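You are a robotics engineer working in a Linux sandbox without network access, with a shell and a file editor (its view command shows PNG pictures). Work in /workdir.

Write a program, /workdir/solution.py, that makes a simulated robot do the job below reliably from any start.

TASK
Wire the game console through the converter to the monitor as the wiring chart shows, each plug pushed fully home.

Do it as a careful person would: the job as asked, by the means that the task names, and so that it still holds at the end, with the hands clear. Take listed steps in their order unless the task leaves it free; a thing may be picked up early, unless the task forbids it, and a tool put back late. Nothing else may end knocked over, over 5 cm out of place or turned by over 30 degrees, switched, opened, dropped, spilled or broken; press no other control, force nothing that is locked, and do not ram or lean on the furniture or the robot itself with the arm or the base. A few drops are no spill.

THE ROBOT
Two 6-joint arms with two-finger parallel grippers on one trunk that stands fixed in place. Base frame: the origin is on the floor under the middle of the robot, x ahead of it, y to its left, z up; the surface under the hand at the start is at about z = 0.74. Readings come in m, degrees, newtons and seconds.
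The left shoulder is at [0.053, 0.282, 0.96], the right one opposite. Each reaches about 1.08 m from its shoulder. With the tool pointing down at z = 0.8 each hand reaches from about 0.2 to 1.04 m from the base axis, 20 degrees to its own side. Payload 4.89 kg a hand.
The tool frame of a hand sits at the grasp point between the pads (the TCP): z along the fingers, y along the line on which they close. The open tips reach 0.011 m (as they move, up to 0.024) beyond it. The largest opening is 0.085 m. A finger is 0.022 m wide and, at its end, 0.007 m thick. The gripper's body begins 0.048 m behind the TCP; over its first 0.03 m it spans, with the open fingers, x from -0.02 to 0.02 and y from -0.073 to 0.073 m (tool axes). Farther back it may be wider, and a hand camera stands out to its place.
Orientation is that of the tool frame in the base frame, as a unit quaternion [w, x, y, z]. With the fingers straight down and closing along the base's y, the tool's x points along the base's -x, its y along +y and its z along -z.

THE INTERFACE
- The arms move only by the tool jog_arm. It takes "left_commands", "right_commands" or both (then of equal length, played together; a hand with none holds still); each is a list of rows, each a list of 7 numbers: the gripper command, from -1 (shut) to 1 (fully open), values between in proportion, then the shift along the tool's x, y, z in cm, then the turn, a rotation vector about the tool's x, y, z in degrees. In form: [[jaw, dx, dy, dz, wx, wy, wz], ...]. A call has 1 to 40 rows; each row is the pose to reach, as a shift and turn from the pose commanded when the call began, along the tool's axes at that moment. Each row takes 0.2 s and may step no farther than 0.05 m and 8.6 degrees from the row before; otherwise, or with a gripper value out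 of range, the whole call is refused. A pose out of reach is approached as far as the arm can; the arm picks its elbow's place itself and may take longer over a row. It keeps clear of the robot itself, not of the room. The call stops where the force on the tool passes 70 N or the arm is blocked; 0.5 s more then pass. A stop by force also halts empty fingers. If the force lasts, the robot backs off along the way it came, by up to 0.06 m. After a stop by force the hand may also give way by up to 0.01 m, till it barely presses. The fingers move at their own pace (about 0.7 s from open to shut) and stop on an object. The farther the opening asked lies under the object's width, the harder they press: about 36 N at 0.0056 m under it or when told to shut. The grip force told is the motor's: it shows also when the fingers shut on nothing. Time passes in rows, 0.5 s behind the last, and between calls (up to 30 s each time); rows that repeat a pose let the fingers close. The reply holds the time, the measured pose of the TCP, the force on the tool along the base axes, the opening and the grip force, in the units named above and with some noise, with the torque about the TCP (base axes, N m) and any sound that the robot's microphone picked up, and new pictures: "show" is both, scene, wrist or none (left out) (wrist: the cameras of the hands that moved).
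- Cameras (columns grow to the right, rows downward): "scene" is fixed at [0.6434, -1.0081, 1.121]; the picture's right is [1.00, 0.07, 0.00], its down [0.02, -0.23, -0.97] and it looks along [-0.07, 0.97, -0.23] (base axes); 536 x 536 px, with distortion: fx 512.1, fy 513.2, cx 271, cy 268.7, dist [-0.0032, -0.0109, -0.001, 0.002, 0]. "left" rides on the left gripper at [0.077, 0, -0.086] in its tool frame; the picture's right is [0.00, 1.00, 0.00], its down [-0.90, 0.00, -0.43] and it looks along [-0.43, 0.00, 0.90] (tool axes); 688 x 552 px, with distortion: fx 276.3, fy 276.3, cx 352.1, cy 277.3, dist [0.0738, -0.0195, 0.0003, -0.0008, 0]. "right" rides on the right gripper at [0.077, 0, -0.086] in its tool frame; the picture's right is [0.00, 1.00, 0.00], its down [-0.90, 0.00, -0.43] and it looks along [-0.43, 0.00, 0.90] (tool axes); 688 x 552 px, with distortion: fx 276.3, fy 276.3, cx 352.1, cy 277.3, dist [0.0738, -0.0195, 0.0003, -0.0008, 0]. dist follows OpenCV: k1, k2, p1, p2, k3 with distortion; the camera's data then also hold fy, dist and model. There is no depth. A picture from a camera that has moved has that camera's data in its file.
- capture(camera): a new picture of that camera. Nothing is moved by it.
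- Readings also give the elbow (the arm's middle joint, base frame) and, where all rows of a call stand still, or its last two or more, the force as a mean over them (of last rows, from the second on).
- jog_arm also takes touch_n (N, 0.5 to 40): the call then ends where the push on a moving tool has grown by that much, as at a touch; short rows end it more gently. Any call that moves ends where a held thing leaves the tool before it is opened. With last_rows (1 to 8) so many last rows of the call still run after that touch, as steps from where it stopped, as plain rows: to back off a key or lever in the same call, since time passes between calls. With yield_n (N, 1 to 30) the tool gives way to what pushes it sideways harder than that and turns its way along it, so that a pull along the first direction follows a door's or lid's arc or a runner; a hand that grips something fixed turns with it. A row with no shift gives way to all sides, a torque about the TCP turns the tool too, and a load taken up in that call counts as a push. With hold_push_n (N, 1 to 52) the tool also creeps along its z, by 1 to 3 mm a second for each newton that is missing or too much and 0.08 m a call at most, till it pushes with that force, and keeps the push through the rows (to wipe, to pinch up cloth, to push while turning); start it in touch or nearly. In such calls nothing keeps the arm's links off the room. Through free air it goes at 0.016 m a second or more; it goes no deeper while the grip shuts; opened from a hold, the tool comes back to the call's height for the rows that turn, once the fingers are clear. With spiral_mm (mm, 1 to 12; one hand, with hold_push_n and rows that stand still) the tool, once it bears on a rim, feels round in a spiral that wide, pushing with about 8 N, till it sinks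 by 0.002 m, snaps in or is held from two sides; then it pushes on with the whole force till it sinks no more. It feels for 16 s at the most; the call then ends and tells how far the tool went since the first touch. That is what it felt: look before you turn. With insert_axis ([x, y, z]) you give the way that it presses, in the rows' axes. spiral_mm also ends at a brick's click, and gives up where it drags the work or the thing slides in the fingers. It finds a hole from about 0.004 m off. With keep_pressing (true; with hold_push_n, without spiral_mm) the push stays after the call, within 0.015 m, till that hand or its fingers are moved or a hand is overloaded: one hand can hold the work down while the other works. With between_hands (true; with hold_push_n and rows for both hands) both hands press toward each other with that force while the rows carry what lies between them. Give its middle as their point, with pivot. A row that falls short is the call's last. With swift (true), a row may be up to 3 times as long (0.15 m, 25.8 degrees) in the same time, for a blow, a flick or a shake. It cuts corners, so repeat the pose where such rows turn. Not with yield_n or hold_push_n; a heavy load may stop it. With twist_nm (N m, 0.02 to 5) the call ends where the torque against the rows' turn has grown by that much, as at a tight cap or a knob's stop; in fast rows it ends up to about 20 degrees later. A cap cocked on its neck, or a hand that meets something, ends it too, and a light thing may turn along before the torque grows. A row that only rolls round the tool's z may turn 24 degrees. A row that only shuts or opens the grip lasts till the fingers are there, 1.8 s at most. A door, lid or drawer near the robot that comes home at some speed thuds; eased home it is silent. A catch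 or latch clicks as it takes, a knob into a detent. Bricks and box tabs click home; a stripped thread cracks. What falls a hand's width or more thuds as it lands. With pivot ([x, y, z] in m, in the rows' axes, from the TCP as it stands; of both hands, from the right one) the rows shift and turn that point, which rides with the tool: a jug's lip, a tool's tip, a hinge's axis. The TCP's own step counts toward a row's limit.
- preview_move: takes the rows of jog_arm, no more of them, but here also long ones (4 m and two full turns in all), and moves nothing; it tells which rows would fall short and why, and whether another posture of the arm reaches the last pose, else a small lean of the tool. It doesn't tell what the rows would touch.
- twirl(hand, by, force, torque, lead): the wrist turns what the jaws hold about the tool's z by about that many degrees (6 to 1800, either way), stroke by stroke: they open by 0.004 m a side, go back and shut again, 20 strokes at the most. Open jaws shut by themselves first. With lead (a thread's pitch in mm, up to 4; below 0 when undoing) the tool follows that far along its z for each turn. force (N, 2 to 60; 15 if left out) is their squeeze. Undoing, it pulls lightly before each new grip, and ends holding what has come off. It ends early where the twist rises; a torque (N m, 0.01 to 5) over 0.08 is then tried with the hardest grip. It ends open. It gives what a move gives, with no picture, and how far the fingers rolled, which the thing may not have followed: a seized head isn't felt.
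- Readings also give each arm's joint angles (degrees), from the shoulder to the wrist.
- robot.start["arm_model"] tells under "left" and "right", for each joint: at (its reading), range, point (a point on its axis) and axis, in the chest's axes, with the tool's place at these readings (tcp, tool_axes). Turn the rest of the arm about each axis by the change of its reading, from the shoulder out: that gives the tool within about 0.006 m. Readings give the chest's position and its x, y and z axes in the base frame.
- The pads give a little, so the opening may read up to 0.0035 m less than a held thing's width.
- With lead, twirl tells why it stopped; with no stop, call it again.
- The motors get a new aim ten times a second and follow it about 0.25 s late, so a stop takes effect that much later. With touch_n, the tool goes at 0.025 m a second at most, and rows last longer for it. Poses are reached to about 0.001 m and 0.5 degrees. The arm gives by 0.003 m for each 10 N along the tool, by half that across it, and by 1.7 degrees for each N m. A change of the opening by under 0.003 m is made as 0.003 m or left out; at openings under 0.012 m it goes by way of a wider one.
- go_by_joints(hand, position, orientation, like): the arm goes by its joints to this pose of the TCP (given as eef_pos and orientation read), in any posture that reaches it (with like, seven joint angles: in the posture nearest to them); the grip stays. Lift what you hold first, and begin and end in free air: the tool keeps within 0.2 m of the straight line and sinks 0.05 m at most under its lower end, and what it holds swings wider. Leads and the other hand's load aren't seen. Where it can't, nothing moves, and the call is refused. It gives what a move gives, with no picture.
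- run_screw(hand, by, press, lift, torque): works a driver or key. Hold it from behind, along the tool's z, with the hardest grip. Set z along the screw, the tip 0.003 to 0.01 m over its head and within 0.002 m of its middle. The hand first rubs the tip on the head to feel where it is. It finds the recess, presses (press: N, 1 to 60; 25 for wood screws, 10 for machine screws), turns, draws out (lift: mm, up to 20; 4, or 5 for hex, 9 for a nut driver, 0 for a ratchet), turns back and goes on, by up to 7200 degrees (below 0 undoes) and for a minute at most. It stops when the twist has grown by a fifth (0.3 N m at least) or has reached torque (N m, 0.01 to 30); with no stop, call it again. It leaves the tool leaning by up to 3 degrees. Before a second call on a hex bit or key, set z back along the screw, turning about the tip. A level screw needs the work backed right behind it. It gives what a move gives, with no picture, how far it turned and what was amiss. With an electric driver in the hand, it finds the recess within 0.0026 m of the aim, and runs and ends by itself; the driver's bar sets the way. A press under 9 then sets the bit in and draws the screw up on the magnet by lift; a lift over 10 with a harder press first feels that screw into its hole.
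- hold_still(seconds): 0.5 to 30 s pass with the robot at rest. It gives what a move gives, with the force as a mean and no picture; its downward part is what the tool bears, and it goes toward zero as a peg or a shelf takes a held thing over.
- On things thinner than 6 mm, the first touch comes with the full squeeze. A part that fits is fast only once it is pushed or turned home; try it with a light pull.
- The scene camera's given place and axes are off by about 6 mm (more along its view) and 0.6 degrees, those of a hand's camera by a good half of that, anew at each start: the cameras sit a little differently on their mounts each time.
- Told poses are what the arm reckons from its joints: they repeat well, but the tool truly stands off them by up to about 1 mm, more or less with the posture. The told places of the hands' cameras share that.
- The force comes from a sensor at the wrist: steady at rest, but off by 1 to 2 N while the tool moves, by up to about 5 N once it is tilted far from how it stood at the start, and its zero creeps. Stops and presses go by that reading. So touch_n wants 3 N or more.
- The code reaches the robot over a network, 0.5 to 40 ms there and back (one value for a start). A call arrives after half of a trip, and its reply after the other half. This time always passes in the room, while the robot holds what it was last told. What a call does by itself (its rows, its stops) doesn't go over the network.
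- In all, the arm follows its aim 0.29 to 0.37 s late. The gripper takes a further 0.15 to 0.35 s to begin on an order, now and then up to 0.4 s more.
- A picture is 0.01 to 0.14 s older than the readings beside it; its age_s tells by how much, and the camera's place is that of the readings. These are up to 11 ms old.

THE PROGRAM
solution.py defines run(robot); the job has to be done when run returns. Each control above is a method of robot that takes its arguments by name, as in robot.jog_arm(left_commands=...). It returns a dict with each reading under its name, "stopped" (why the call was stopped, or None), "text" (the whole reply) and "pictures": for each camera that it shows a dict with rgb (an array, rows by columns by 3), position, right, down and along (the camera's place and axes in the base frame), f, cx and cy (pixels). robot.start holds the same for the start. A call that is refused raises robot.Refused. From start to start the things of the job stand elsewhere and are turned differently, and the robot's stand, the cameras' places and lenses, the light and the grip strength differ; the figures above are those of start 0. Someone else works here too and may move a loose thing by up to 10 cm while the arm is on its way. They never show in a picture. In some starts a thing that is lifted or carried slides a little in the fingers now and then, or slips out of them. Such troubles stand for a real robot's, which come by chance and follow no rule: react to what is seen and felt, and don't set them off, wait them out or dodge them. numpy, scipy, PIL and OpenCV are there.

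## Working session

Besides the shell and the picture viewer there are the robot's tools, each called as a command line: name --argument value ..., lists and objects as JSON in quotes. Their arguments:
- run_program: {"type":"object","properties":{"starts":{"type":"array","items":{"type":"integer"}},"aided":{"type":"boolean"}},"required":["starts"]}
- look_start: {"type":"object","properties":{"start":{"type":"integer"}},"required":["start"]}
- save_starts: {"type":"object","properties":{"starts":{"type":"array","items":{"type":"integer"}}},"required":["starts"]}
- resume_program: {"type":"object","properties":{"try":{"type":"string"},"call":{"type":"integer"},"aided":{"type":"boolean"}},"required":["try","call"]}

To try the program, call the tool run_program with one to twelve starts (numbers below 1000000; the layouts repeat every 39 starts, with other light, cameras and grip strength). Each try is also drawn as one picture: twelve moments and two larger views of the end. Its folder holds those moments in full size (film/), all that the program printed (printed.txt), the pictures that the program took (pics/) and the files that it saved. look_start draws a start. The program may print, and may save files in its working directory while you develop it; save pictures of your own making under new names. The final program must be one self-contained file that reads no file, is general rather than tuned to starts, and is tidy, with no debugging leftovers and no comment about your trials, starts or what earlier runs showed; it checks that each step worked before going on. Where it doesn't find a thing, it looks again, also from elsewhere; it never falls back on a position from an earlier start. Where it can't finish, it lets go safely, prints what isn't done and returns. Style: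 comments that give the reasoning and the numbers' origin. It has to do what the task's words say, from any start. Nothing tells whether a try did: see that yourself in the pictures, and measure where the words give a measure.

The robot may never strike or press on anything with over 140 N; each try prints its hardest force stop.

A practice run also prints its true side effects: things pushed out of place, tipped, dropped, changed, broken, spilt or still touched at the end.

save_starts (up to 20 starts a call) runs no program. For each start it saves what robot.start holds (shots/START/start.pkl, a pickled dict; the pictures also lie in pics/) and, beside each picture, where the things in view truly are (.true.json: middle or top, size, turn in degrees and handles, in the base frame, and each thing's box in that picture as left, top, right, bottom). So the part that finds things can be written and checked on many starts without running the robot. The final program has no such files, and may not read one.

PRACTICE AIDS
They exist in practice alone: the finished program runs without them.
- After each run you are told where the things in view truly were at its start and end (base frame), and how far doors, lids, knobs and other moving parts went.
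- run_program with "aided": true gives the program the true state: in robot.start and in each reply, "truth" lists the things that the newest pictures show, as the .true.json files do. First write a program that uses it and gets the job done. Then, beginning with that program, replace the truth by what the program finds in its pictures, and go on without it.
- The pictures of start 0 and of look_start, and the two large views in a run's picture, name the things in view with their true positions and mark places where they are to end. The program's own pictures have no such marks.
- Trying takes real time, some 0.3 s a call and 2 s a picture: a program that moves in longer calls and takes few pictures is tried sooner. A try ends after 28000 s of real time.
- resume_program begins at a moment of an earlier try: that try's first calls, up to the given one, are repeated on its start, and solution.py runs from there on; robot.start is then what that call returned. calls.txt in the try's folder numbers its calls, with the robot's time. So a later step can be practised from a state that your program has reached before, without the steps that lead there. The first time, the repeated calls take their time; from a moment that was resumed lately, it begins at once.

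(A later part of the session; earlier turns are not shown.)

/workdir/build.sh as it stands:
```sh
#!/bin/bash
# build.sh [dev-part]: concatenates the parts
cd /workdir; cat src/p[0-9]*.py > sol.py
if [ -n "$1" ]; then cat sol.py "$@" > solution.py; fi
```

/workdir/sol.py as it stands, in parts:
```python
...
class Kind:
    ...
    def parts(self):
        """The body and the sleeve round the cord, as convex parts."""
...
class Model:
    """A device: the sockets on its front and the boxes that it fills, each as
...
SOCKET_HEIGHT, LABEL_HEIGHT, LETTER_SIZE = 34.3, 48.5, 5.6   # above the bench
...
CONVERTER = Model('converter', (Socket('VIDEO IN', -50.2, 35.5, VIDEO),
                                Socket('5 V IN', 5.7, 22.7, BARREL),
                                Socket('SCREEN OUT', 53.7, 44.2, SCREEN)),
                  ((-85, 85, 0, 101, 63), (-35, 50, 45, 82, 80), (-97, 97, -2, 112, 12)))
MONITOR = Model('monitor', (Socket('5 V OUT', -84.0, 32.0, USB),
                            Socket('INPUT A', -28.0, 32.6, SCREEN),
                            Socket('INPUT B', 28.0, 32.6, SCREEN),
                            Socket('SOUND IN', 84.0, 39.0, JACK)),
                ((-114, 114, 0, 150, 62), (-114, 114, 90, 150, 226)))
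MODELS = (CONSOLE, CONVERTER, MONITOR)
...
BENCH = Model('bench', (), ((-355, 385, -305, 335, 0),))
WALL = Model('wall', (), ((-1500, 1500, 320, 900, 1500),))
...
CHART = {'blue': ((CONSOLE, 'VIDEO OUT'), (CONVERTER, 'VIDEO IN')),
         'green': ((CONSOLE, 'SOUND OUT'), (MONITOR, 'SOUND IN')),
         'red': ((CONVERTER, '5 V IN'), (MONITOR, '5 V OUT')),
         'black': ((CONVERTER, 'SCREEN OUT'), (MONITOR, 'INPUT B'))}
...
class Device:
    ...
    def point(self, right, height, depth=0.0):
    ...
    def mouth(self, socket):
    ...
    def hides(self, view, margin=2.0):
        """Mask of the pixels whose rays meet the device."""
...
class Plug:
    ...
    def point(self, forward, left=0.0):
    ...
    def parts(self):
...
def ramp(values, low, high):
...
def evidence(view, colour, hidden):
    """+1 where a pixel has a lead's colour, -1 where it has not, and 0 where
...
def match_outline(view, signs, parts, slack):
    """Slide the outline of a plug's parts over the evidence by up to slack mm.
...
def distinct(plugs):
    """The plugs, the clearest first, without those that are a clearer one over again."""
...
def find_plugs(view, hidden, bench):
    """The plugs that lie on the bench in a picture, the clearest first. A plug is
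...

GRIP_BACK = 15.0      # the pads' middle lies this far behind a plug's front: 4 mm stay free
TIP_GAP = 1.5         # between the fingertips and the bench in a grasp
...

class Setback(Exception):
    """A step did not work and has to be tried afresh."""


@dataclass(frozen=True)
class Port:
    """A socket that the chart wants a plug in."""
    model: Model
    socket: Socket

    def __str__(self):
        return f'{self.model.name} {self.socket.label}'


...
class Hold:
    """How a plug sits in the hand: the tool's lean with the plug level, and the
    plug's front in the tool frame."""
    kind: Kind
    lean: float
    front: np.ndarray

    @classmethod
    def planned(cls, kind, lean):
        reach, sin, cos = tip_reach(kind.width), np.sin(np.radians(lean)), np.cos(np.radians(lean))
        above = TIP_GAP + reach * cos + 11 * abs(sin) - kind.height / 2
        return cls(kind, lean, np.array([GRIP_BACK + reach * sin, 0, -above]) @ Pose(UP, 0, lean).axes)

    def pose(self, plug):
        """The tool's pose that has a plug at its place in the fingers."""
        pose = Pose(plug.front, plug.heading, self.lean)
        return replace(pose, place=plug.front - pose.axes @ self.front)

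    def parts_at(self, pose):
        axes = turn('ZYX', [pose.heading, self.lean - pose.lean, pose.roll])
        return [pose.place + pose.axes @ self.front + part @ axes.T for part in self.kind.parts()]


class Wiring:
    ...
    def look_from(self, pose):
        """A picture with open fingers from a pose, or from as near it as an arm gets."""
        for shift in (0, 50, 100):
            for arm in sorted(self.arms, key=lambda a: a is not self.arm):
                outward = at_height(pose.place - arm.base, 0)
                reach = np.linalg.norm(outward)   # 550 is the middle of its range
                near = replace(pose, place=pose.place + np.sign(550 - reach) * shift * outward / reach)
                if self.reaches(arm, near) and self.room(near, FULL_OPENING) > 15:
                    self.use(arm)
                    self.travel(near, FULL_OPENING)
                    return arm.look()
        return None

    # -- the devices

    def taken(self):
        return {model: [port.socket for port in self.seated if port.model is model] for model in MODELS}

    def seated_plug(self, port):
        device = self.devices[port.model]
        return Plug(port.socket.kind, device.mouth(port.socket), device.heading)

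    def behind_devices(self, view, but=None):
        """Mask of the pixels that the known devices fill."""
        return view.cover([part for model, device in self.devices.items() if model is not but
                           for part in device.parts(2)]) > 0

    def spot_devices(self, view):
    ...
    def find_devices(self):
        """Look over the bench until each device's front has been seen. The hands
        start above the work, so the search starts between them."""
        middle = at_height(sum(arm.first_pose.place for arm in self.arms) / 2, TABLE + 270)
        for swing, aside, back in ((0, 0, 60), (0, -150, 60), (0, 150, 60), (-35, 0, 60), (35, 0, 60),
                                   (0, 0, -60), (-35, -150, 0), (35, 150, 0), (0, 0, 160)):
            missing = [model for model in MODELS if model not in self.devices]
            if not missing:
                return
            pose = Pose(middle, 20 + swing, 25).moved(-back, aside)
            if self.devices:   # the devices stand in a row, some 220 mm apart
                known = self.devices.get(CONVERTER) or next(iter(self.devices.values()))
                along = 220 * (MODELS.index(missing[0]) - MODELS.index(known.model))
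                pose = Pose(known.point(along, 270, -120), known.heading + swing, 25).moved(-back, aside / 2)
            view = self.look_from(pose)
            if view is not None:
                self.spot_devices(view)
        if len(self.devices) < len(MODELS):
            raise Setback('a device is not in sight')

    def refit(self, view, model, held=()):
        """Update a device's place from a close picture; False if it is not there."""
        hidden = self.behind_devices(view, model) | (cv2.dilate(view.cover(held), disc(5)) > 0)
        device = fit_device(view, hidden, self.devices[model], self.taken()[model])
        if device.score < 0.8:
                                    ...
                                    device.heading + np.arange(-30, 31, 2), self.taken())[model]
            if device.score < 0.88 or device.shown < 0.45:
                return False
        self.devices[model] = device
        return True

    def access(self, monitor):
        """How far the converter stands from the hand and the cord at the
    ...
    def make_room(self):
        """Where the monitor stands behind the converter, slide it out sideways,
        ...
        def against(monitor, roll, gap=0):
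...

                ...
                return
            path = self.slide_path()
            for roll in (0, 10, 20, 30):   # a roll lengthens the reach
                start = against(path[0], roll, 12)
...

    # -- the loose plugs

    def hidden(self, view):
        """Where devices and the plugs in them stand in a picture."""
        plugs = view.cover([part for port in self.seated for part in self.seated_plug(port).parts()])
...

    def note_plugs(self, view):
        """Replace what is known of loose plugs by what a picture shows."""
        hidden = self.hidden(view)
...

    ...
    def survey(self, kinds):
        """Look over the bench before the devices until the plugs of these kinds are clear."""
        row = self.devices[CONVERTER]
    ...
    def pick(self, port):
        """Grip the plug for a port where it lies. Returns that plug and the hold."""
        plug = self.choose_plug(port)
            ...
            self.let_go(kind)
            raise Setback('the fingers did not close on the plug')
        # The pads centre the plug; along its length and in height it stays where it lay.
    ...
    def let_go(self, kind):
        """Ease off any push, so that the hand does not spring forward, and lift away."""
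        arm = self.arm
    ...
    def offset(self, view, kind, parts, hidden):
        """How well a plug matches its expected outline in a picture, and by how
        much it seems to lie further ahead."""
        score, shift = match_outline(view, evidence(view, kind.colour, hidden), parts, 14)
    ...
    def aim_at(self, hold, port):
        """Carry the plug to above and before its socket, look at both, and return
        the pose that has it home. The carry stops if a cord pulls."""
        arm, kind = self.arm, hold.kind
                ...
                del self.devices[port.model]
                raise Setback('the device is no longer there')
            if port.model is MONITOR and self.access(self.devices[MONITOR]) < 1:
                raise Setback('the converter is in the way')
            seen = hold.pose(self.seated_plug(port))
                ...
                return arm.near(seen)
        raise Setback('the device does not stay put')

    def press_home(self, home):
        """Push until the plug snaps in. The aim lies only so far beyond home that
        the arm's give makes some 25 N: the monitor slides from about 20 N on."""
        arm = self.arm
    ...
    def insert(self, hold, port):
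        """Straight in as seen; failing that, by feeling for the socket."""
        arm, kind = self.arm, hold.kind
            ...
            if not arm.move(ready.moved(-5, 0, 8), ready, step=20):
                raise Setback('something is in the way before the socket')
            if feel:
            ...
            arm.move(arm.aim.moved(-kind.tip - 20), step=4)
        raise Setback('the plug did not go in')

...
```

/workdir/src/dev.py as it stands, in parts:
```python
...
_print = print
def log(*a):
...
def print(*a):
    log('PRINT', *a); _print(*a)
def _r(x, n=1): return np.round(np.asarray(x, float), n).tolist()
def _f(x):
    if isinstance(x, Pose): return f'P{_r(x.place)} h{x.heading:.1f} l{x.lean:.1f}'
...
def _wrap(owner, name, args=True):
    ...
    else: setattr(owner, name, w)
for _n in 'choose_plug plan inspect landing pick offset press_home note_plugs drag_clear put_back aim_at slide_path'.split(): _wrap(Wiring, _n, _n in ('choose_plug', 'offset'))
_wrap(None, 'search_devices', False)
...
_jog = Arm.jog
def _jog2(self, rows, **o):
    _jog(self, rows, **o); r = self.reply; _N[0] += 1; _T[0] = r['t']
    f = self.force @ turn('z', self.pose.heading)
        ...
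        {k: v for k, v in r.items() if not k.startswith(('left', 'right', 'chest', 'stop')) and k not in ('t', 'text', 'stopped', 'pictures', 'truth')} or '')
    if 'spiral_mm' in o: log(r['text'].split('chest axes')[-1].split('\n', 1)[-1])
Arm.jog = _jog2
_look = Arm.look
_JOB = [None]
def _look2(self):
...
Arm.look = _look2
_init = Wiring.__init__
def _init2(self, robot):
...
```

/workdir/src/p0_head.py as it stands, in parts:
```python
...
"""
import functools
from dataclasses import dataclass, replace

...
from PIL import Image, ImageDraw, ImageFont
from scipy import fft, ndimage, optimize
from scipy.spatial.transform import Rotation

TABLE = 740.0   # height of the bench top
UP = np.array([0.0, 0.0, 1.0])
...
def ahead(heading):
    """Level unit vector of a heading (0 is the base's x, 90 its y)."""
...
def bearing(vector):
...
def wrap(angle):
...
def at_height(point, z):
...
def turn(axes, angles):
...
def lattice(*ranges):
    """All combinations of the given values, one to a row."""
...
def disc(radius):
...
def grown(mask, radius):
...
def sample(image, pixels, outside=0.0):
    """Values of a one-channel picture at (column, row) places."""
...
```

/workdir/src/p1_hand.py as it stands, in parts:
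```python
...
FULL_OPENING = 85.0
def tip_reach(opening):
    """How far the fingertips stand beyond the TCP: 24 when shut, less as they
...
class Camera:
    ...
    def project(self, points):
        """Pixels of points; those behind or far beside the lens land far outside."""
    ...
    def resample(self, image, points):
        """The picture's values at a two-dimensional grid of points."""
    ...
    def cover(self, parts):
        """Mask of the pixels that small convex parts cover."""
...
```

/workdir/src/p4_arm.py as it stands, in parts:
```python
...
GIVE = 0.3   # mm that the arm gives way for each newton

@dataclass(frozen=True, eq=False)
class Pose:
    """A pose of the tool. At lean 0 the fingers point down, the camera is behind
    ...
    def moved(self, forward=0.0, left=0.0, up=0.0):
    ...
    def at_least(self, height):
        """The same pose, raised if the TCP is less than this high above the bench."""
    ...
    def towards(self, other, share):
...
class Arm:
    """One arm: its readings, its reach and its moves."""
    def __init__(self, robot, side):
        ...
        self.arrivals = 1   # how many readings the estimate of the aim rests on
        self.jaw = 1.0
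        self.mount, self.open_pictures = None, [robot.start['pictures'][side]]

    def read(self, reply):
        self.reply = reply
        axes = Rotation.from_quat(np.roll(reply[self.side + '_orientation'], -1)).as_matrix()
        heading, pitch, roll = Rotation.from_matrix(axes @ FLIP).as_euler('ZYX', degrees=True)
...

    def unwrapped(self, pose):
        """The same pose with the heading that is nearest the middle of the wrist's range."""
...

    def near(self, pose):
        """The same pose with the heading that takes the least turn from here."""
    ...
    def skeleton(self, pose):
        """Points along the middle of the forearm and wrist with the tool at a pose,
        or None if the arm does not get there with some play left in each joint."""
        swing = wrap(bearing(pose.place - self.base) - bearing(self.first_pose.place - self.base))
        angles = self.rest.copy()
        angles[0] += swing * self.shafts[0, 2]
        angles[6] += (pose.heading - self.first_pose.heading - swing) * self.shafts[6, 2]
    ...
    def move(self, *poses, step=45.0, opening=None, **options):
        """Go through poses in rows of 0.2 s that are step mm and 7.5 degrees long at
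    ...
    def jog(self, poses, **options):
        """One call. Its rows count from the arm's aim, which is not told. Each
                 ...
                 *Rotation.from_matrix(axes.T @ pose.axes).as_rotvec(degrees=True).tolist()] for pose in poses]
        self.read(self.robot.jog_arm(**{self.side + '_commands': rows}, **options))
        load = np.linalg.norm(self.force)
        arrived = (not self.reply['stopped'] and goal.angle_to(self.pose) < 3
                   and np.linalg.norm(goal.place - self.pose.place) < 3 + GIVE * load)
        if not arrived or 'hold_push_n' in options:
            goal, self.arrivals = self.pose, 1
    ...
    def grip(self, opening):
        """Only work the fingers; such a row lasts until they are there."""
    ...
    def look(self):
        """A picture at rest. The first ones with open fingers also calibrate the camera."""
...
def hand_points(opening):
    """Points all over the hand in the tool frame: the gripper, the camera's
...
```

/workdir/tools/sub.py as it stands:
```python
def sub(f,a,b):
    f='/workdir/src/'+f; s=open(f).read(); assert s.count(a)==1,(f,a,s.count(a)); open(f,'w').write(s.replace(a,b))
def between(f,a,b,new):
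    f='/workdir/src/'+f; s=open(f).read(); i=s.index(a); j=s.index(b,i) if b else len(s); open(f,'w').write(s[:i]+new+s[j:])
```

```bash
cd /workdir; python - <<'E'
import sys; sys.path.insert(0,'tools')
from sub import *
between('p4_arm.py','    def unwrapped(self, pose):','    def near(self, pose):','''    def swing(self, pose):
        """By how much the arm turns on its base from the start to a pose."""
        return wrap(bearing(pose.place - self.base) - bearing(self.first_pose.place - self.base))

    def unwrapped(self, pose):
        """The same pose with the heading that is nearest the middle of the wrist's range."""
        middle = self.first_pose.heading + self.swing(pose) - self.rest[6] * self.shafts[6, 2]
        return replace(pose, heading=middle + wrap(pose.heading - middle))

    def eased(self, pose, shift):
        """A pose shifted towards the middle of the arm's range, 550 from its base."""
        outward = at_height(pose.place - self.base, 0)
        reach = np.linalg.norm(outward)
        return replace(pose, place=pose.place + np.sign(550 - reach) * shift * outward / reach)

''')
sub('p4_arm.py','''        swing = wrap(bearing(pose.place - self.base) - bearing(self.first_pose.place - self.base))
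        angles = self.rest.copy()
''','''        swing, angles = self.swing(pose), self.rest.copy()
''')
sub('p4_arm.py','''        self.jaw = 1.0
        self.mount,''','''        self.jaw = 1.0
        # Parked, the hand is drawn back to its own shoulder and swung 45 degrees outward.
        heading = bearing(self.pose.place - self.base) + 45 * np.sign(self.base[1])
        self.parked = Pose(at_height(self.base + 290 * ahead(heading), TABLE + 400), heading)
        self.parked_points = np.vstack([self.skeleton(self.parked), self.parked.place])
        self.mount,''')
sub('p4_arm.py','''        self.read(self.robot.jog_arm(**{self.side + '_commands': rows}, **options))
''','''        try:
            self.read(self.robot.jog_arm(**{self.side + '_commands': rows}, **options))
        except self.robot.Refused as refusal:
            raise Setback(f'a move was refused ({refusal})') from refusal
''')
sub('p4_arm.py','''@dataclass(frozen=True, eq=False)
class Pose:''','''class Setback(Exception):
    """A step did not work and has to be tried afresh."""


@dataclass(frozen=True, eq=False)
class Pose:''')
E
cat > src/p5_job.py <<'E'


# -------------------------------------------------------------------- the job

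GRIP_BACK = 15.0      # the pads' middle lies this far behind a plug's front: 4 mm stay free
TIP_GAP = 1.5         # between the fingertips and the bench in a grasp
SLACK = 10.0          # by which the fingers open wider than a plug
TRAVEL_HEIGHT = 110   # of the TCP: the fingertips pass over the devices and all cords
CARRY_HEIGHT = 100    # a little less with a plug, so that its lead is not lifted far
TRIES = 6             # for each plug


@dataclass(frozen=True)
class Port:
    """A socket that the chart wants a plug in."""
    model: Model
    socket: Socket

    def __str__(self):
        return f'{self.model.name} {self.socket.label}'


# Each lead's two ports, the left one first.
PORTS = {colour: [Port(model, next(s for s in model.sockets if s.label == label)) for model, label in ends]
         for colour, ends in CHART.items()}
# The long sound lead lies outermost, where the loops of the others come to rest,
# so it goes early. Its monitor end draws it onto the bench, whereas its console
# end alone could push it over the edge. The others start with the plug that
# lies nearer the devices, under the sockets.
ORDER = [PORTS[colour][end] for colour, end in (('green', 1), ('blue', 0), ('blue', 1), ('green', 0),
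                                                ('black', 1), ('red', 1), ('red', 0), ('black', 0))]


@dataclass(frozen=True)
class Hold:
    """How a plug sits in the hand: the tool's lean with the plug level, and the
    plug's front in the tool frame."""
    kind: Kind
    lean: float
    front: np.ndarray

    @classmethod
    def planned(cls, kind, lean):
        reach, sin, cos = tip_reach(kind.width), np.sin(np.radians(lean)), np.cos(np.radians(lean))
        above = TIP_GAP + reach * cos + 11 * abs(sin) - kind.height / 2
        return cls(kind, lean, np.array([GRIP_BACK + reach * sin, 0, -above]) @ Pose(UP, 0, lean).axes)

    def pose(self, plug):
        """The tool's pose that has a plug at its place in the fingers."""
        pose = Pose(plug.front, plug.heading, self.lean)
        return replace(pose, place=plug.front - pose.axes @ self.front)

    def parts_at(self, pose):
        axes = turn('ZYX', [pose.heading, self.lean - pose.lean, pose.roll])
        return [pose.place + pose.axes @ self.front + part @ axes.T for part in self.kind.parts()]


class Clutter:
    """The cords and other plugs round a plug, as a map of square millimetres in its frame."""
    SPAN = 140

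    def __init__(self, plug, view, hidden):
        self.kind = kind = plug.kind
        forward, left = np.meshgrid(*[np.arange(-self.SPAN, self.SPAN + 1.0)] * 2, indexing='ij')
        ground = plug.point(forward, left) + (3 - kind.height / 2) * UP
        body = grown(view.cover(plug.parts()), 4)
        own_cord = abs(left) < 6 + 0.5 * (-forward - kind.length)
        self.map = np.zeros(forward.shape)
        for colour, share in view.colours.items():
            own = colour == kind.colour
            share = cv2.morphologyEx(share * ~(hidden | body & own), cv2.MORPH_OPEN, disc(1))
            self.map += (view.resample(share, ground) > 0.5) & ~(own_cord & own)
        # Cords cover about a twenty-fifth of the bench; that is the guess for what the hand hides.
        self.map += 0.04 * (1 - view.resample(view.clear.astype(np.float32), ground))

    def within(self, rear, front, left, half_width):
        x0, x1, y0, y1 = (round(self.SPAN + v) for v in (rear, front, left - half_width, left + half_width))
        return self.map[x0:x1 + 1, y0:y1 + 1].sum()

    def at_grasp(self, forward=0.0, left=0.0):
        """What the fingers would catch, or the plug's tip lift, were the plug shifted."""
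        half = self.kind.width / 2
        return (self.within(forward - GRIP_BACK - 13, forward - 2, left, half + SLACK / 2 + 8)
                + self.within(forward - 1, forward + self.kind.tip, left, half + 1))


class Wiring:
    def __init__(self, robot):
        self.arms = [Arm(robot, 'right'), Arm(robot, 'left')]   # the right one is nearer the work
        self.arm = None         # the one at work; the other is parked
        self.devices = {}
        self.loose = []         # plugs seen lying on the bench
        self.duds = []          # places where the fingers found no plug
        self.seated = set()     # ports that hold their plug
        self.spared = set()     # those of them that the hand keeps away from

    # -- getting about

    def obstacles(self):
        things = list(self.devices.values())
        if CONVERTER in self.devices:
            things.append(replace(self.devices[CONVERTER], model=WALL))
        for port in (port for port in self.spared if port.model in self.devices):
            offset, kind = port.socket.offset, port.socket.kind   # a push on the cord's first 40 mm prises a plug out
            box = (offset - kind.width / 2, offset + kind.width / 2, -kind.length - 40, 0, SOCKET_HEIGHT + kind.height / 2)
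            things.append(replace(self.devices[port.model], model=Model('plug', (), (box,))))
        return things

    def room(self, pose, opening):
        """The least distance between the hand and an obstacle."""
        points = pose.place + hand_points(round(opening)) @ pose.axes.T
        return min((thing.distance(points).min() for thing in self.obstacles()), default=np.inf)

    def other(self, arm):
        return self.arms[1 - self.arms.index(arm)]

    def reaches(self, arm, *poses):
        """Whether an arm gets to poses with its forearm and wrist (60 mm in
        radius) clear of the obstacles and of the parked arm."""
        for pose in poses:
            points = arm.skeleton(arm.unwrapped(pose))
            if (points is None or any(thing.distance(points).min() < 65 for thing in self.obstacles())
                    or spatial.distance.cdist([*points, pose.place], self.other(arm).parked_points).min() < 160):
                return False
        return True

    def go(self, arm, pose, opening=None, height=TRAVEL_HEIGHT, **options):
        """Go up, over and down to a pose, as low as the obstacles allow."""
        pose, widest = arm.unwrapped(pose), max(arm.opening, opening or 0)
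        if len(self.devices) < len(MODELS):
            height = 270   # over the tallest, wherever it stands
        for level, shift in lattice([height, height + 50, height + 100, 290], [0, 40, 80]):
            start, end = (arm.eased(p.at_least(level), shift) for p in (arm.aim, pose))
            way = [start.towards(end, share) for share in np.linspace(0, 1, 15)]
            if all(self.room(p, widest) > 8 for p in way) and self.reaches(arm, *way):
                break
        else:
            raise Setback('there is no clear way for the arm')
        if arm.aim.place[2] < TABLE + 80:   # straight out from among the cords, with the fingers as they are
            arm.move(arm.aim.at_least(85), **options)
        return arm.move(start, end, pose, opening=opening, **options)

    def travel(self, pose, opening):
        if not self.go(self.arm, pose, opening):
            raise Setback('the hand did not arrive')

    def park(self, arm):
        if not self.go(arm, arm.parked, FULL_OPENING):
            raise Setback('an arm did not get out of the way')

    def use(self, arm):
        if arm is not self.arm:
            self.park(self.other(arm))
            self.arm = arm

    def look_from(self, pose):
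        """A picture with open fingers from a pose, or from as near it as an arm gets."""
        for arm in self.arms:
            for near in (arm.eased(pose, shift) for shift in (0, 40, 80)):
                if self.room(near, FULL_OPENING) > 15 and self.reaches(arm, near):
                    self.use(arm)
                    self.travel(near, FULL_OPENING)
                    return arm.look()
        return None

E
python - <<'E'
old=open('/workdir/src/old_p5.txt').read()
mid=old[old.index('    # -- the devices'):old.index('    # -- the loose plugs')]
open('/workdir/src/p5_job.py','a').write(mid)
E
cat >> src/p5_job.py <<'E'
    # -- the loose plugs

    def bench(self):
        return replace(self.devices[CONVERTER], model=BENCH)

    def hidden(self, view):
        """Where devices and the plugs in them stand in a picture."""
        plugs = view.cover([part for port in self.seated for part in self.seated_plug(port).parts()])
        return self.behind_devices(view) | grown(plugs, 3)

    def note_plugs(self, view):
        """Replace what is known of loose plugs by what a picture shows."""
        hidden = self.hidden(view)
        sure = (view.clear & ~hidden).astype(np.float32)
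        seen = find_plugs(view, hidden, self.bench())
        kept = [plug for plug in self.loose if sample(sure, view.project(plug.parts()[0])).mean() < 0.9]
        self.loose = distinct(seen + kept)
        return seen

    def forget(self, plug):
        self.loose = [p for p in self.loose
                      if p.kind is not plug.kind or np.linalg.norm(p.middle - plug.middle) > plug.kind.width]

    def needed(self, kind):
        return sum(port.socket.kind is kind and port not in self.seated for port in ORDER)

    def candidates(self, kind):
        """The loose plugs of a kind: the likeliest ones, as many as are still needed.
        A raised bend of cord can pass for a plug until the fingers have tried it."""
        def doubt(plug):
            return 0.15 * sum(np.linalg.norm(plug.middle - dud) < 25 for dud in self.duds) - plug.score

        return sorted((plug for plug in self.loose if plug.kind is kind), key=doubt)[:self.needed(kind)]

    def survey(self, kinds):
        """Look over the bench before the devices until the plugs of these kinds are clear."""
        row = self.devices[CONVERTER]
        for along, out, height, swing in ((0, 150, 270, 0), (190, 110, 210, 0), (-170, 110, 210, 0),
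                                          (140, 230, 200, 20), (-120, 230, 200, -20),
                                          (260, 40, 250, -30), (-260, 120, 230, 50)):
            if all(sum(plug.score > 0.66 for plug in self.candidates(kind)) == self.needed(kind) for kind in kinds):
                return
            view = self.look_from(Pose(row.point(along, height, -out), row.heading + swing, 10))
            if view is not None:
                self.note_plugs(view)

    def plug_for(self, port):
        """The loose plug meant for a port. Of two like plugs, the one on the left, seen
        from the cord, goes to the left socket, so that the lead does not cross itself."""
        plugs = self.candidates(port.socket.kind)
        if len(plugs) == 2:
            pointing = bearing(ahead(plugs[0].heading) + ahead(plugs[1].heading))
            plugs.sort(key=lambda plug: -plug.front @ ahead(pointing + 90))
            return plugs[PORTS[port.socket.kind.colour].index(port)]
        return plugs[0] if plugs else None

    def covers(self, port):
        """How many other loose plugs the cord from a port would come to lie over."""
        device, own = self.devices[port.model], self.plug_for(port)
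        count = 0
        for plug in (plug for kind in KINDS for plug in self.candidates(kind) if plug is not own):
            aside, _, depth = (plug.middle - device.mouth(port.socket)) @ device.axes.T
            count += ramp(abs(aside), 65, 40) * ramp(-depth, 200, 100)
        return count

    # -- taking a plug

    def plan(self, plug, port, margin=2.0):
        """An arm and a hold that suit both the plug and its socket, or None. A lean
        lengthens the reach, but leaves less of the pads on the plug."""
        for leans in ((0, 10, 20), (30,)):
            for arm, lean in itertools.product(self.arms, leans):
                hold = Hold.planned(plug.kind, lean)
                grasp, home = hold.pose(plug), hold.pose(self.seated_plug(port))
                if (self.room(grasp, plug.kind.width + SLACK) > margin
                        and self.reaches(arm, home.moved(8), grasp, grasp.moved(up=60))):
                    return arm, hold
        return None

    def inspect(self, plug, arms):
        """Look closely at a plug from above and behind, with the fingers set to take it."""
        opening, grasp = plug.kind.width + SLACK, Hold.planned(plug.kind, 0).pose(plug)
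        for arm, lean, up, forward in itertools.product(arms, (0, 15), (65, 90, 130), (35, 10, 60, -15)):
            pose = replace(grasp, lean=lean).moved(forward, 0, up)
            if self.room(pose, opening) > 8 and self.reaches(arm, pose):
                self.use(arm)
                self.travel(pose, opening)
                return arm.look()
        raise Setback('the hand cannot get above the plug')

    def pressing(self, spot, heading):
        """An arm and a pose that have the shut fingertips on a spot, if possible
        flat and with their narrow way along the heading."""
        for lean, arm, angle in itertools.product((0, 15, -15), self.arms, sorted(range(-180, 180, 15), key=abs)):
            pose = Pose(UP, heading + 90 + angle, lean)
            pose = replace(pose, place=spot - pose.axes @ [11 * np.sign(lean), 0, tip_reach(0)])
            if self.room(pose, 0) > 1 and self.reaches(arm, pose, pose.moved(up=60)):
                return arm, pose
        return None

    def best_slide(self, plug, port, clutter):
        """The arm, the pose on the plug's top and the shift that bring a plug to the
        freest place where it can be gripped, or None."""
        kind, options = plug.kind, []
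        for spot in (-kind.straight / 2, -4.0, 4 - kind.straight):
            press = self.pressing(plug.point(spot) + kind.height / 2 * UP, plug.heading)
            for distance, angle in lattice([15, 25, 35, 50, 70], range(0, 360, 20)) if press else ():
                forward, left, _ = distance * ahead(angle)
                if kind.round and abs(left) > 18:
                    continue   # a round plug rolls, half as far as the pads go, and would leave them
                goes = left / 2 if kind.round else left
                run_into = clutter.within(spot + min(forward, 0) - 9, spot + max(forward, 0) + 9, 0, kind.width / 2 + 2)
                swept = clutter.within(forward / 2 - kind.length, forward / 2, goes / 2, (abs(goes) + kind.width) / 2)
                cost = clutter.at_grasp(forward, goes) + 2 * run_into + 0.5 * swept + 0.4 * distance + 0.3 * abs(spot + kind.straight / 2)
                options.append((cost, *press, plug.point(forward, left) - plug.front,
                                replace(plug, front=plug.point(forward, goes))))
        for _, arm, pose, shift, goal in sorted(options, key=lambda option: option[0]):
            ends, last = goal.point([kind.tip + 5, -kind.length - 12]), replace(pose, place=pose.place + shift)
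            around = at_height(goal.middle, TABLE) + 35 * np.array([ahead(a) for a in range(0, 360, 45)])
            if (self.bench().distance(around).max() < 1
                    and all(device.distance(ends).min() > 5 for device in self.devices.values())
                    and self.room(last, 0) > 1 and self.plan(goal, port, 7) and self.reaches(arm, last)):
                return arm, pose, shift, goal
        return None

    def slide(self, arm, pose, shift):
        """Press on a plug's top and draw it along: the pads grip it better than the bench does."""
        self.use(arm)
        self.travel(pose.moved(up=35), 0)
        pose = arm.near(pose)
        arm.move(pose.moved(up=9), step=15, touch_n=8)
        if not arm.move(pose.moved(up=-3), step=2, touch_n=4):
            arm.move(replace(arm.aim, place=arm.aim.place + shift), step=4, hold_push_n=4)
        arm.move(arm.aim.moved(up=60), step=20)

    def approach(self, port):
        """Find the plug for a port and, if cords or a device are in the way of the
        fingers, slide it free. Returns it, the hold and whether cords are still near."""
        self.survey([port.socket.kind])
        slides = 0
        for _ in range(9):
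            known = self.plug_for(port)
            if known is None:
                raise Setback('its plug is not in sight')
            plan = self.plan(known, port)
            view = self.inspect(known, plan[:1] if plan else self.arms)
            self.forget(known)
            plug = next((p for p in self.note_plugs(view) if p.kind is known.kind and abs(wrap(p.heading - known.heading)) < 25
                         and np.linalg.norm(p.middle - known.middle) < 20), None)
            if plug is None:
                continue
            plan, clutter = self.plan(plug, port), Clutter(plug, view, self.hidden(view))
            crowded = clutter.at_grasp() > 10
            slide = self.best_slide(plug, port, clutter) if not plan or crowded and slides < 3 else None
            if slide:
                self.slide(*slide[:3])
                self.forget(plug)
                self.loose.insert(0, slide[3])
                slides += 1
            elif not plan:
                raise Setback('the hand cannot get at its plug')
            elif plan[0] is self.arm:
                return plug, plan[1], crowded
        raise Setback('its plug does not come to lie free')

    def holds(self, kind):
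        """The pads give by up to a millimetre; a cord caught with the plug adds more than two."""
        return -2.5 < self.arm.opening - kind.width < 1.5

    def pick(self, port):
        """Grip the plug for a port where it lies. Returns that plug and the hold."""
        plug, hold, crowded = self.approach(port)
        arm, kind = self.arm, plug.kind
        grasp = arm.unwrapped(hold.pose(plug)).moved(up=2.3 if crowded else 0)   # over the cords, which are 4 thick
        if abs(grasp.heading - arm.aim.heading) > 90:
            self.travel(grasp.moved(up=65), kind.width + SLACK)
        if arm.move(grasp.moved(up=45), grasp.moved(up=16), step=25):
            arm.move(grasp, step=4, touch_n=7)
        if np.linalg.norm(arm.pose.place - grasp.place) > 3:
            arm.move(arm.aim.moved(up=60))
            raise Setback('the fingers did not get down round the plug')
        arm.grip(0)
        if not self.holds(kind):
            self.let_go(kind)
            self.duds.append(plug.middle)
            raise Setback('the fingers did not close on the plug')
        # The pads centre the plug; along its length and in height it stays where it lay.
        front = (plug.front - arm.pose.place) @ arm.pose.axes
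        return plug, replace(hold, front=front * [1, 0, 1])

    def let_go(self, kind):
        """Ease off any push, so that the hand does not spring forward, and lift away."""
        arm = self.arm
        load = -arm.force @ ahead(arm.pose.heading)
        if load > 6:
            arm.move(arm.aim.moved(-GIVE * (load - 3)))
        arm.grip(kind.width + SLACK)
        arm.move(arm.aim.moved(-3, 0, 60), step=20)

    def lay_down(self, plug, hold):
        """Lay a held plug on the bench: at the given place, or as near it as its cord allows."""
        arm, grasp = self.arm, hold.pose(plug)
        if arm.opening > 2:
            with contextlib.suppress(Setback):
                self.go(arm, grasp.moved(up=25), height=CARRY_HEIGHT, touch_n=10)
            arm.move(replace(arm.aim, place=at_height(arm.aim.place, grasp.place[2])), step=4, touch_n=6)
        self.let_go(hold.kind)

    # -- plugging it in

    def offset(self, view, kind, parts):
        """How well a plug matches its expected outline in a picture, and by how
        much it seems to lie further ahead."""
        score, shift = match_outline(view, evidence(view, kind.colour, np.zeros(view.shape, bool)), parts, 14)
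        middle, sleeve = parts[0].mean(0), parts[1].mean(0)
        along = (middle - sleeve) / np.linalg.norm(middle - sleeve)
        per_mm = view.project(middle + along) - view.project(middle)
        return score, shift @ per_mm / (per_mm @ per_mm)

    def carry(self, kind, pose):
        """Carry a plug, stopping where its cord pulls. A cord that runs round a device's
        foot gives at 10 to 14 N, half of what shifts the device: it is then drawn
        out a little further than needed, so that it hangs slack afterwards."""
        arm = self.arm
        onward = np.sign((pose.place - arm.aim.place) @ ahead(pose.heading + 90))
        arrived = (self.go(arm, pose, height=CARRY_HEIGHT, touch_n=7)
                   or all(self.go(arm, p, height=CARRY_HEIGHT, touch_n=15) for p in (pose.moved(-15, 35 * onward), pose)))
        if not self.holds(kind):
            raise Setback('the plug slipped in the fingers')
        if not arrived:
            raise Setback('the cord is caught')

    def aim_at(self, hold, port):
        """Carry the plug to above and before its socket, look at both, and return
        the pose that has it home."""
        arm, kind = self.arm, hold.kind
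        for _ in range(3):
            home = hold.pose(self.seated_plug(port))
            self.carry(kind, replace(home, lean=max(home.lean, 12)).moved(-kind.tip - 22, 0, 45))
            view = arm.look()
            held = hold.parts_at(arm.pose)
            score, slip = self.offset(view, kind, held)
            if score < 0.35 or abs(slip) > 3:
                raise Setback('the plug slipped in the fingers')
            if not self.refit(view, port.model, held):
                raise Setback('the device is no longer there')
            if port.model is MONITOR and self.access(self.devices[MONITOR]) < 1:
                raise Setback('the converter is in the way')
            seen = hold.pose(self.seated_plug(port))
            if np.linalg.norm(seen.place - home.place) < 15:
                return arm.near(seen)
        raise Setback('the device does not stay put')

    def press_home(self, home):
        """Push until the plug snaps in. The aim lies only so far beyond home that
        the arm's give makes some 25 N: the monitor slides from about 20 N on."""
        arm = self.arm
        way = (home.place - arm.aim.place) @ ahead(home.heading)
        arm.move(arm.aim.moved(way + 8), step=1.5, touch_n=24)
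        return arm.snapped

    def insert(self, hold, port):
        """Straight in as seen; failing that, by feeling for the socket."""
        arm, kind = self.arm, hold.kind
        for feel in (False, True):
            home = self.aim_at(hold, port)
            ready = home.moved(-kind.tip - 6)
            if not arm.move(ready.moved(-5, 0, 8), ready, step=20):
                raise Setback('something is in the way before the socket')
            if feel:
                arm.jog([arm.aim] * 5, hold_push_n=10, spiral_mm=5,
                        insert_axis=(ahead(home.heading) @ arm.aim.axes).tolist())
            if arm.snapped or self.press_home(home):
                return
            arm.move(arm.aim.moved(-kind.tip - 20), step=4)
        raise Setback('the plug did not go in')

    def connect(self, port):
        plug, hold = self.pick(port)
        try:
            self.insert(hold, port)
        except Setback:
            self.lay_down(plug, hold)
            raise
        self.let_go(hold.kind)
        self.forget(plug)
        self.seated.add(port)

    # -- checking

    def push_again(self, port, gap):
        """Grip a plug that sits in its socket, perhaps a gap short of home, and push.
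        One that stands out and does not snap in is taken out. Returns whether it is home."""
        plug, kind = self.seated_plug(port), port.socket.kind
        plan = self.plan(plug, port, margin=-1)
        if not plan:
            raise Setback('the hand cannot get at the plug')
        arm, hold = plan
        self.use(arm)
        home = arm.unwrapped(hold.pose(plug))
        self.travel(home.moved(-gap - 2, 0, 50), kind.width + SLACK)
        if arm.move(home.moved(-gap - 2), step=8, touch_n=6):
            arm.grip(0)
        held = self.holds(kind)
        if held and not self.press_home(home.moved(-2)) and gap:
            arm.move(arm.aim.moved(-kind.tip - 20), step=4)
            self.lay_down(replace(plug, front=at_height(plug.point(-70), TABLE + kind.height / 2)), hold)
            return False
        self.let_go(kind)
        return held

    def check(self):
        """Look at the plugs in each device and see to those that are not home. A plug
        pops as it comes loose; if the pictures do not account for the pops, all are pushed."""
        gaps, faults = {}, 0
        for model in (model for model, sockets in self.taken().items() if sockets):
            device = self.devices[model]
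            view = self.look_from(Pose(device.point(0, 130, -55), device.heading, 10))
            if view is None or not self.refit(view, model):
                raise Setback(f'the {model.name} is no longer there')
            for port in [port for port in ORDER if port in self.seated and port.model is model]:
                kind = port.socket.kind
                score, shift = self.offset(view, kind, self.seated_plug(port).parts())
                if score < 0.5 or shift < -kind.tip - 2:
                    self.seated.remove(port)
                else:
                    gaps[port] = -shift if shift < -2 else 0.0   # the picture tells it to about a millimetre
                faults += gaps.get(port, 1) > 0
        unexplained = sum(arm.pops for arm in self.arms) > faults
        doubtful = {port: gap for port, gap in gaps.items() if gap or unexplained}
        for port, gap in doubtful.items():
            if not self.push_again(port, gap):
                self.seated.remove(port)
        for arm in self.arms:
            arm.pops = 0
        return not doubtful

    # -- the whole

    def next_port(self, tries):
        """The first in the order that buries no other plug and has not failed often."""
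        waiting = [port for port in ORDER if port not in self.seated and tries[port] < TRIES]
        console_end, monitor_end = PORTS['green']
        if monitor_end not in self.seated and console_end in waiting:
            waiting.remove(console_end)
        return min(waiting, default=None, key=lambda port: 0.03 * ORDER.index(port) + 0.1 * tries[port] + self.covers(port))

    def work(self):
        """Returns True once a last look has shown every plug home."""
        tries = dict.fromkeys(ORDER, 0)
        for _ in range(TRIES * len(ORDER)):
            port, self.spared = None, self.seated
            try:
                self.find_devices()
                self.make_room()
                if len(self.seated) == len(ORDER) or any(arm.pops for arm in self.arms):
                    if self.check() and len(self.seated) == len(ORDER):
                        return True
                    continue
                if not any(tries.values()):
                    self.survey(KINDS)
                port = self.next_port(tries)
                if port is None:
                    break
                if tries[port] >= 3:   # the only way to it may lead past other plugs
                    self.spared = set()
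                tries[port] += 1
                self.connect(port)
            except Setback as setback:
                print(f'{port or "Setback"}: {setback}')
        return False


def run(robot):
    job = Wiring(robot)
    done = job.work()
    with contextlib.suppress(Setback):
        job.park(job.arm or job.arms[0])
    missing = [str(port) for port in ORDER if port not in job.seated]
    if missing:
        print('Not done: no plug in', ', '.join(missing))
    elif not done:
        print('Not done: the last check of the plugs')
E
python - <<'E'
import sys; sys.path.insert(0,'/workdir/tools')
from sub import *
sub('p0_head.py','import functools\n','import contextlib\nimport functools\nimport itertools\n')
sub('p0_head.py','ndimage, optimize\n','ndimage, optimize, spatial\n')
sub('p5_job.py','''        return view.cover([part for model, device in self.devices.items() if model is not but
                           for part in device.parts(2)]) > 0
''','''        mask = np.zeros(view.shape, bool)
        for device in (device for model, device in self.devices.items() if model is not but):
            mask |= device.hides(view)
        return mask
''')
sub('p5_job.py','''| (cv2.dilate(view.cover(held), disc(5)) > 0)''','''| grown(view.cover(held), 5)''')
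sub('p5_job.py','''            if device.score < 0.88 or device.shown < 0.45:
                return False
        self.devices[model] = device
        return True
''','''            if device.score < 0.88 or device.shown < 0.45:
                device = replace(self.devices[model], score=0.0)
        self.devices[model] = device
        return device.score > 0
''')
sub('p5_job.py','''"""Update a device's place from a close picture; False if it is not there."""''','''"""Update a device's place from a close picture. If it is not there, its
        score becomes 0, and it is looked for afresh before the next step."""''')
sub('p5_job.py','''        middle = at_height(sum(arm.first_pose''','''        self.devices = {model: device for model, device in self.devices.items() if device.score > 0}
        middle = at_height(sum(arm.first_pose''')
between('p5_job.py','            for roll in (0, 10, 20, 30):','    # -- the loose plugs','''            for arm, roll in itertools.product(self.arms, (0, 10, 20, 30)):   # a roll lengthens the reach
                start = against(path[0], roll, 12)
                if self.room(start, opening) > 2 and self.reaches(arm, start, start.moved(up=70), against(path[-1], roll)):
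                    break
            else:
                raise Setback('the hand cannot get beside the monitor')
            self.use(arm)
            self.travel(start.moved(up=70), opening)
            if arm.move(arm.near(start), step=10, touch_n=8):
                arm.move(*(arm.near(against(monitor, roll, -3)) for monitor in path), step=6, touch_n=38)
            # The fingertips tell how far the monitor has come; a picture then tells it exactly.
            self.devices[MONITOR] = min(path, key=lambda m: np.linalg.norm(against(m, roll).place - arm.pose.place))
            arm.move(arm.aim.moved(-15), arm.aim.moved(-15, 0, 80))
            view = self.look_from(Pose(self.devices[MONITOR].point(0, 200, -130), path[-1].heading, 20))
            if view is None or not self.refit(view, MONITOR):
                raise Setback('the monitor is not where it was pushed to')
            self.note_plugs(view)

''')
sub('dev.py',"'choose_plug plan inspect landing pick offset press_home note_plugs drag_clear put_back aim_at slide_path'.split(): _wrap(Wiring, _n, _n in ('choose_plug', 'offset'))","'next_port approach best_slide pick offset press_home note_plugs lay_down aim_at slide_path push_again check'.split(): _wrap(Wiring, _n, _n in ('push_again',))")
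sub('dev.py',"    _jog(self, rows, **o); r = self.reply;","    ok = _jog(self, rows, **o); r = self.reply;")
sub('dev.py',"or '')\n    if 'spiral_mm' in o: log(r['text'].split('chest axes')[-1].split('\\n', 1)[-1])\n","or '', '' if ok or r['stopped'] else 'SHORT')\n    return ok\n")
sub('dev.py',"    log('PRINT', *a); _print(*a)\n","    log('PRINT', *a)\n    if str(a[0]).startswith('Not done'): _print(*a)\n")
sub('dev.py',"_init = Wiring.__init__","""_cl = Clutter.__init__
def _cl2(self, plug, view, hidden):
    _cl(self, plug, view, hidden); log('clutter', _f(plug), f'{self.at_grasp():.0f}')
Clutter.__init__ = _cl2
_work = Wiring.work
def _work2(self):
    r = _work(self)
    try:
        row = self.devices[CONVERTER]
        self.look_from(Pose(row.point(0, 270, -170), row.heading, 15)); self.look_from(Pose(row.point(0, 270, -60), row.heading, 62))
    except Exception as e: log('no last look', e)
    return r
Wiring.work = _work2
_init = Wiring.__init__""")
E
./build.sh src/dev.py; python -c "import sol"; cat > sm <<'E'
#!/bin/bash
# sm RUN: one-line story of a run
grep -E "next_port|PRINT|VIEW.*inspect|best_slide|clutter|press_home|push_again|'pop'|thud|leant|blocked|passed|Trace|SHORT|check" runs/$1/log.txt | sed -E "s/ t[0-9]+\]/]/g; s/.*VIEW ([0-9]+) inspect/v\1/; s/next_port  -> (...)[a-z]* /\n\1 /; s/.*clutter .* ([0-9]+)$/c\1/; s/.*best_slide  -> None/noslide/; s/.*best_slide.*/SLIDE/; s/.*press_home  -> True/OK/; s/press_home  -> False/MISS/; s/PRINT [^:]*: //; s/ +jog.*('pop'|thud|leant|blocked|passed|SHORT).*/ \1!/; s/\] /]/" | cut -c1-70 | tr '\n' ' ' | sed -E 's/\] (mon|con)/]\1/g'; echo
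E
```

```text
(no output)
```

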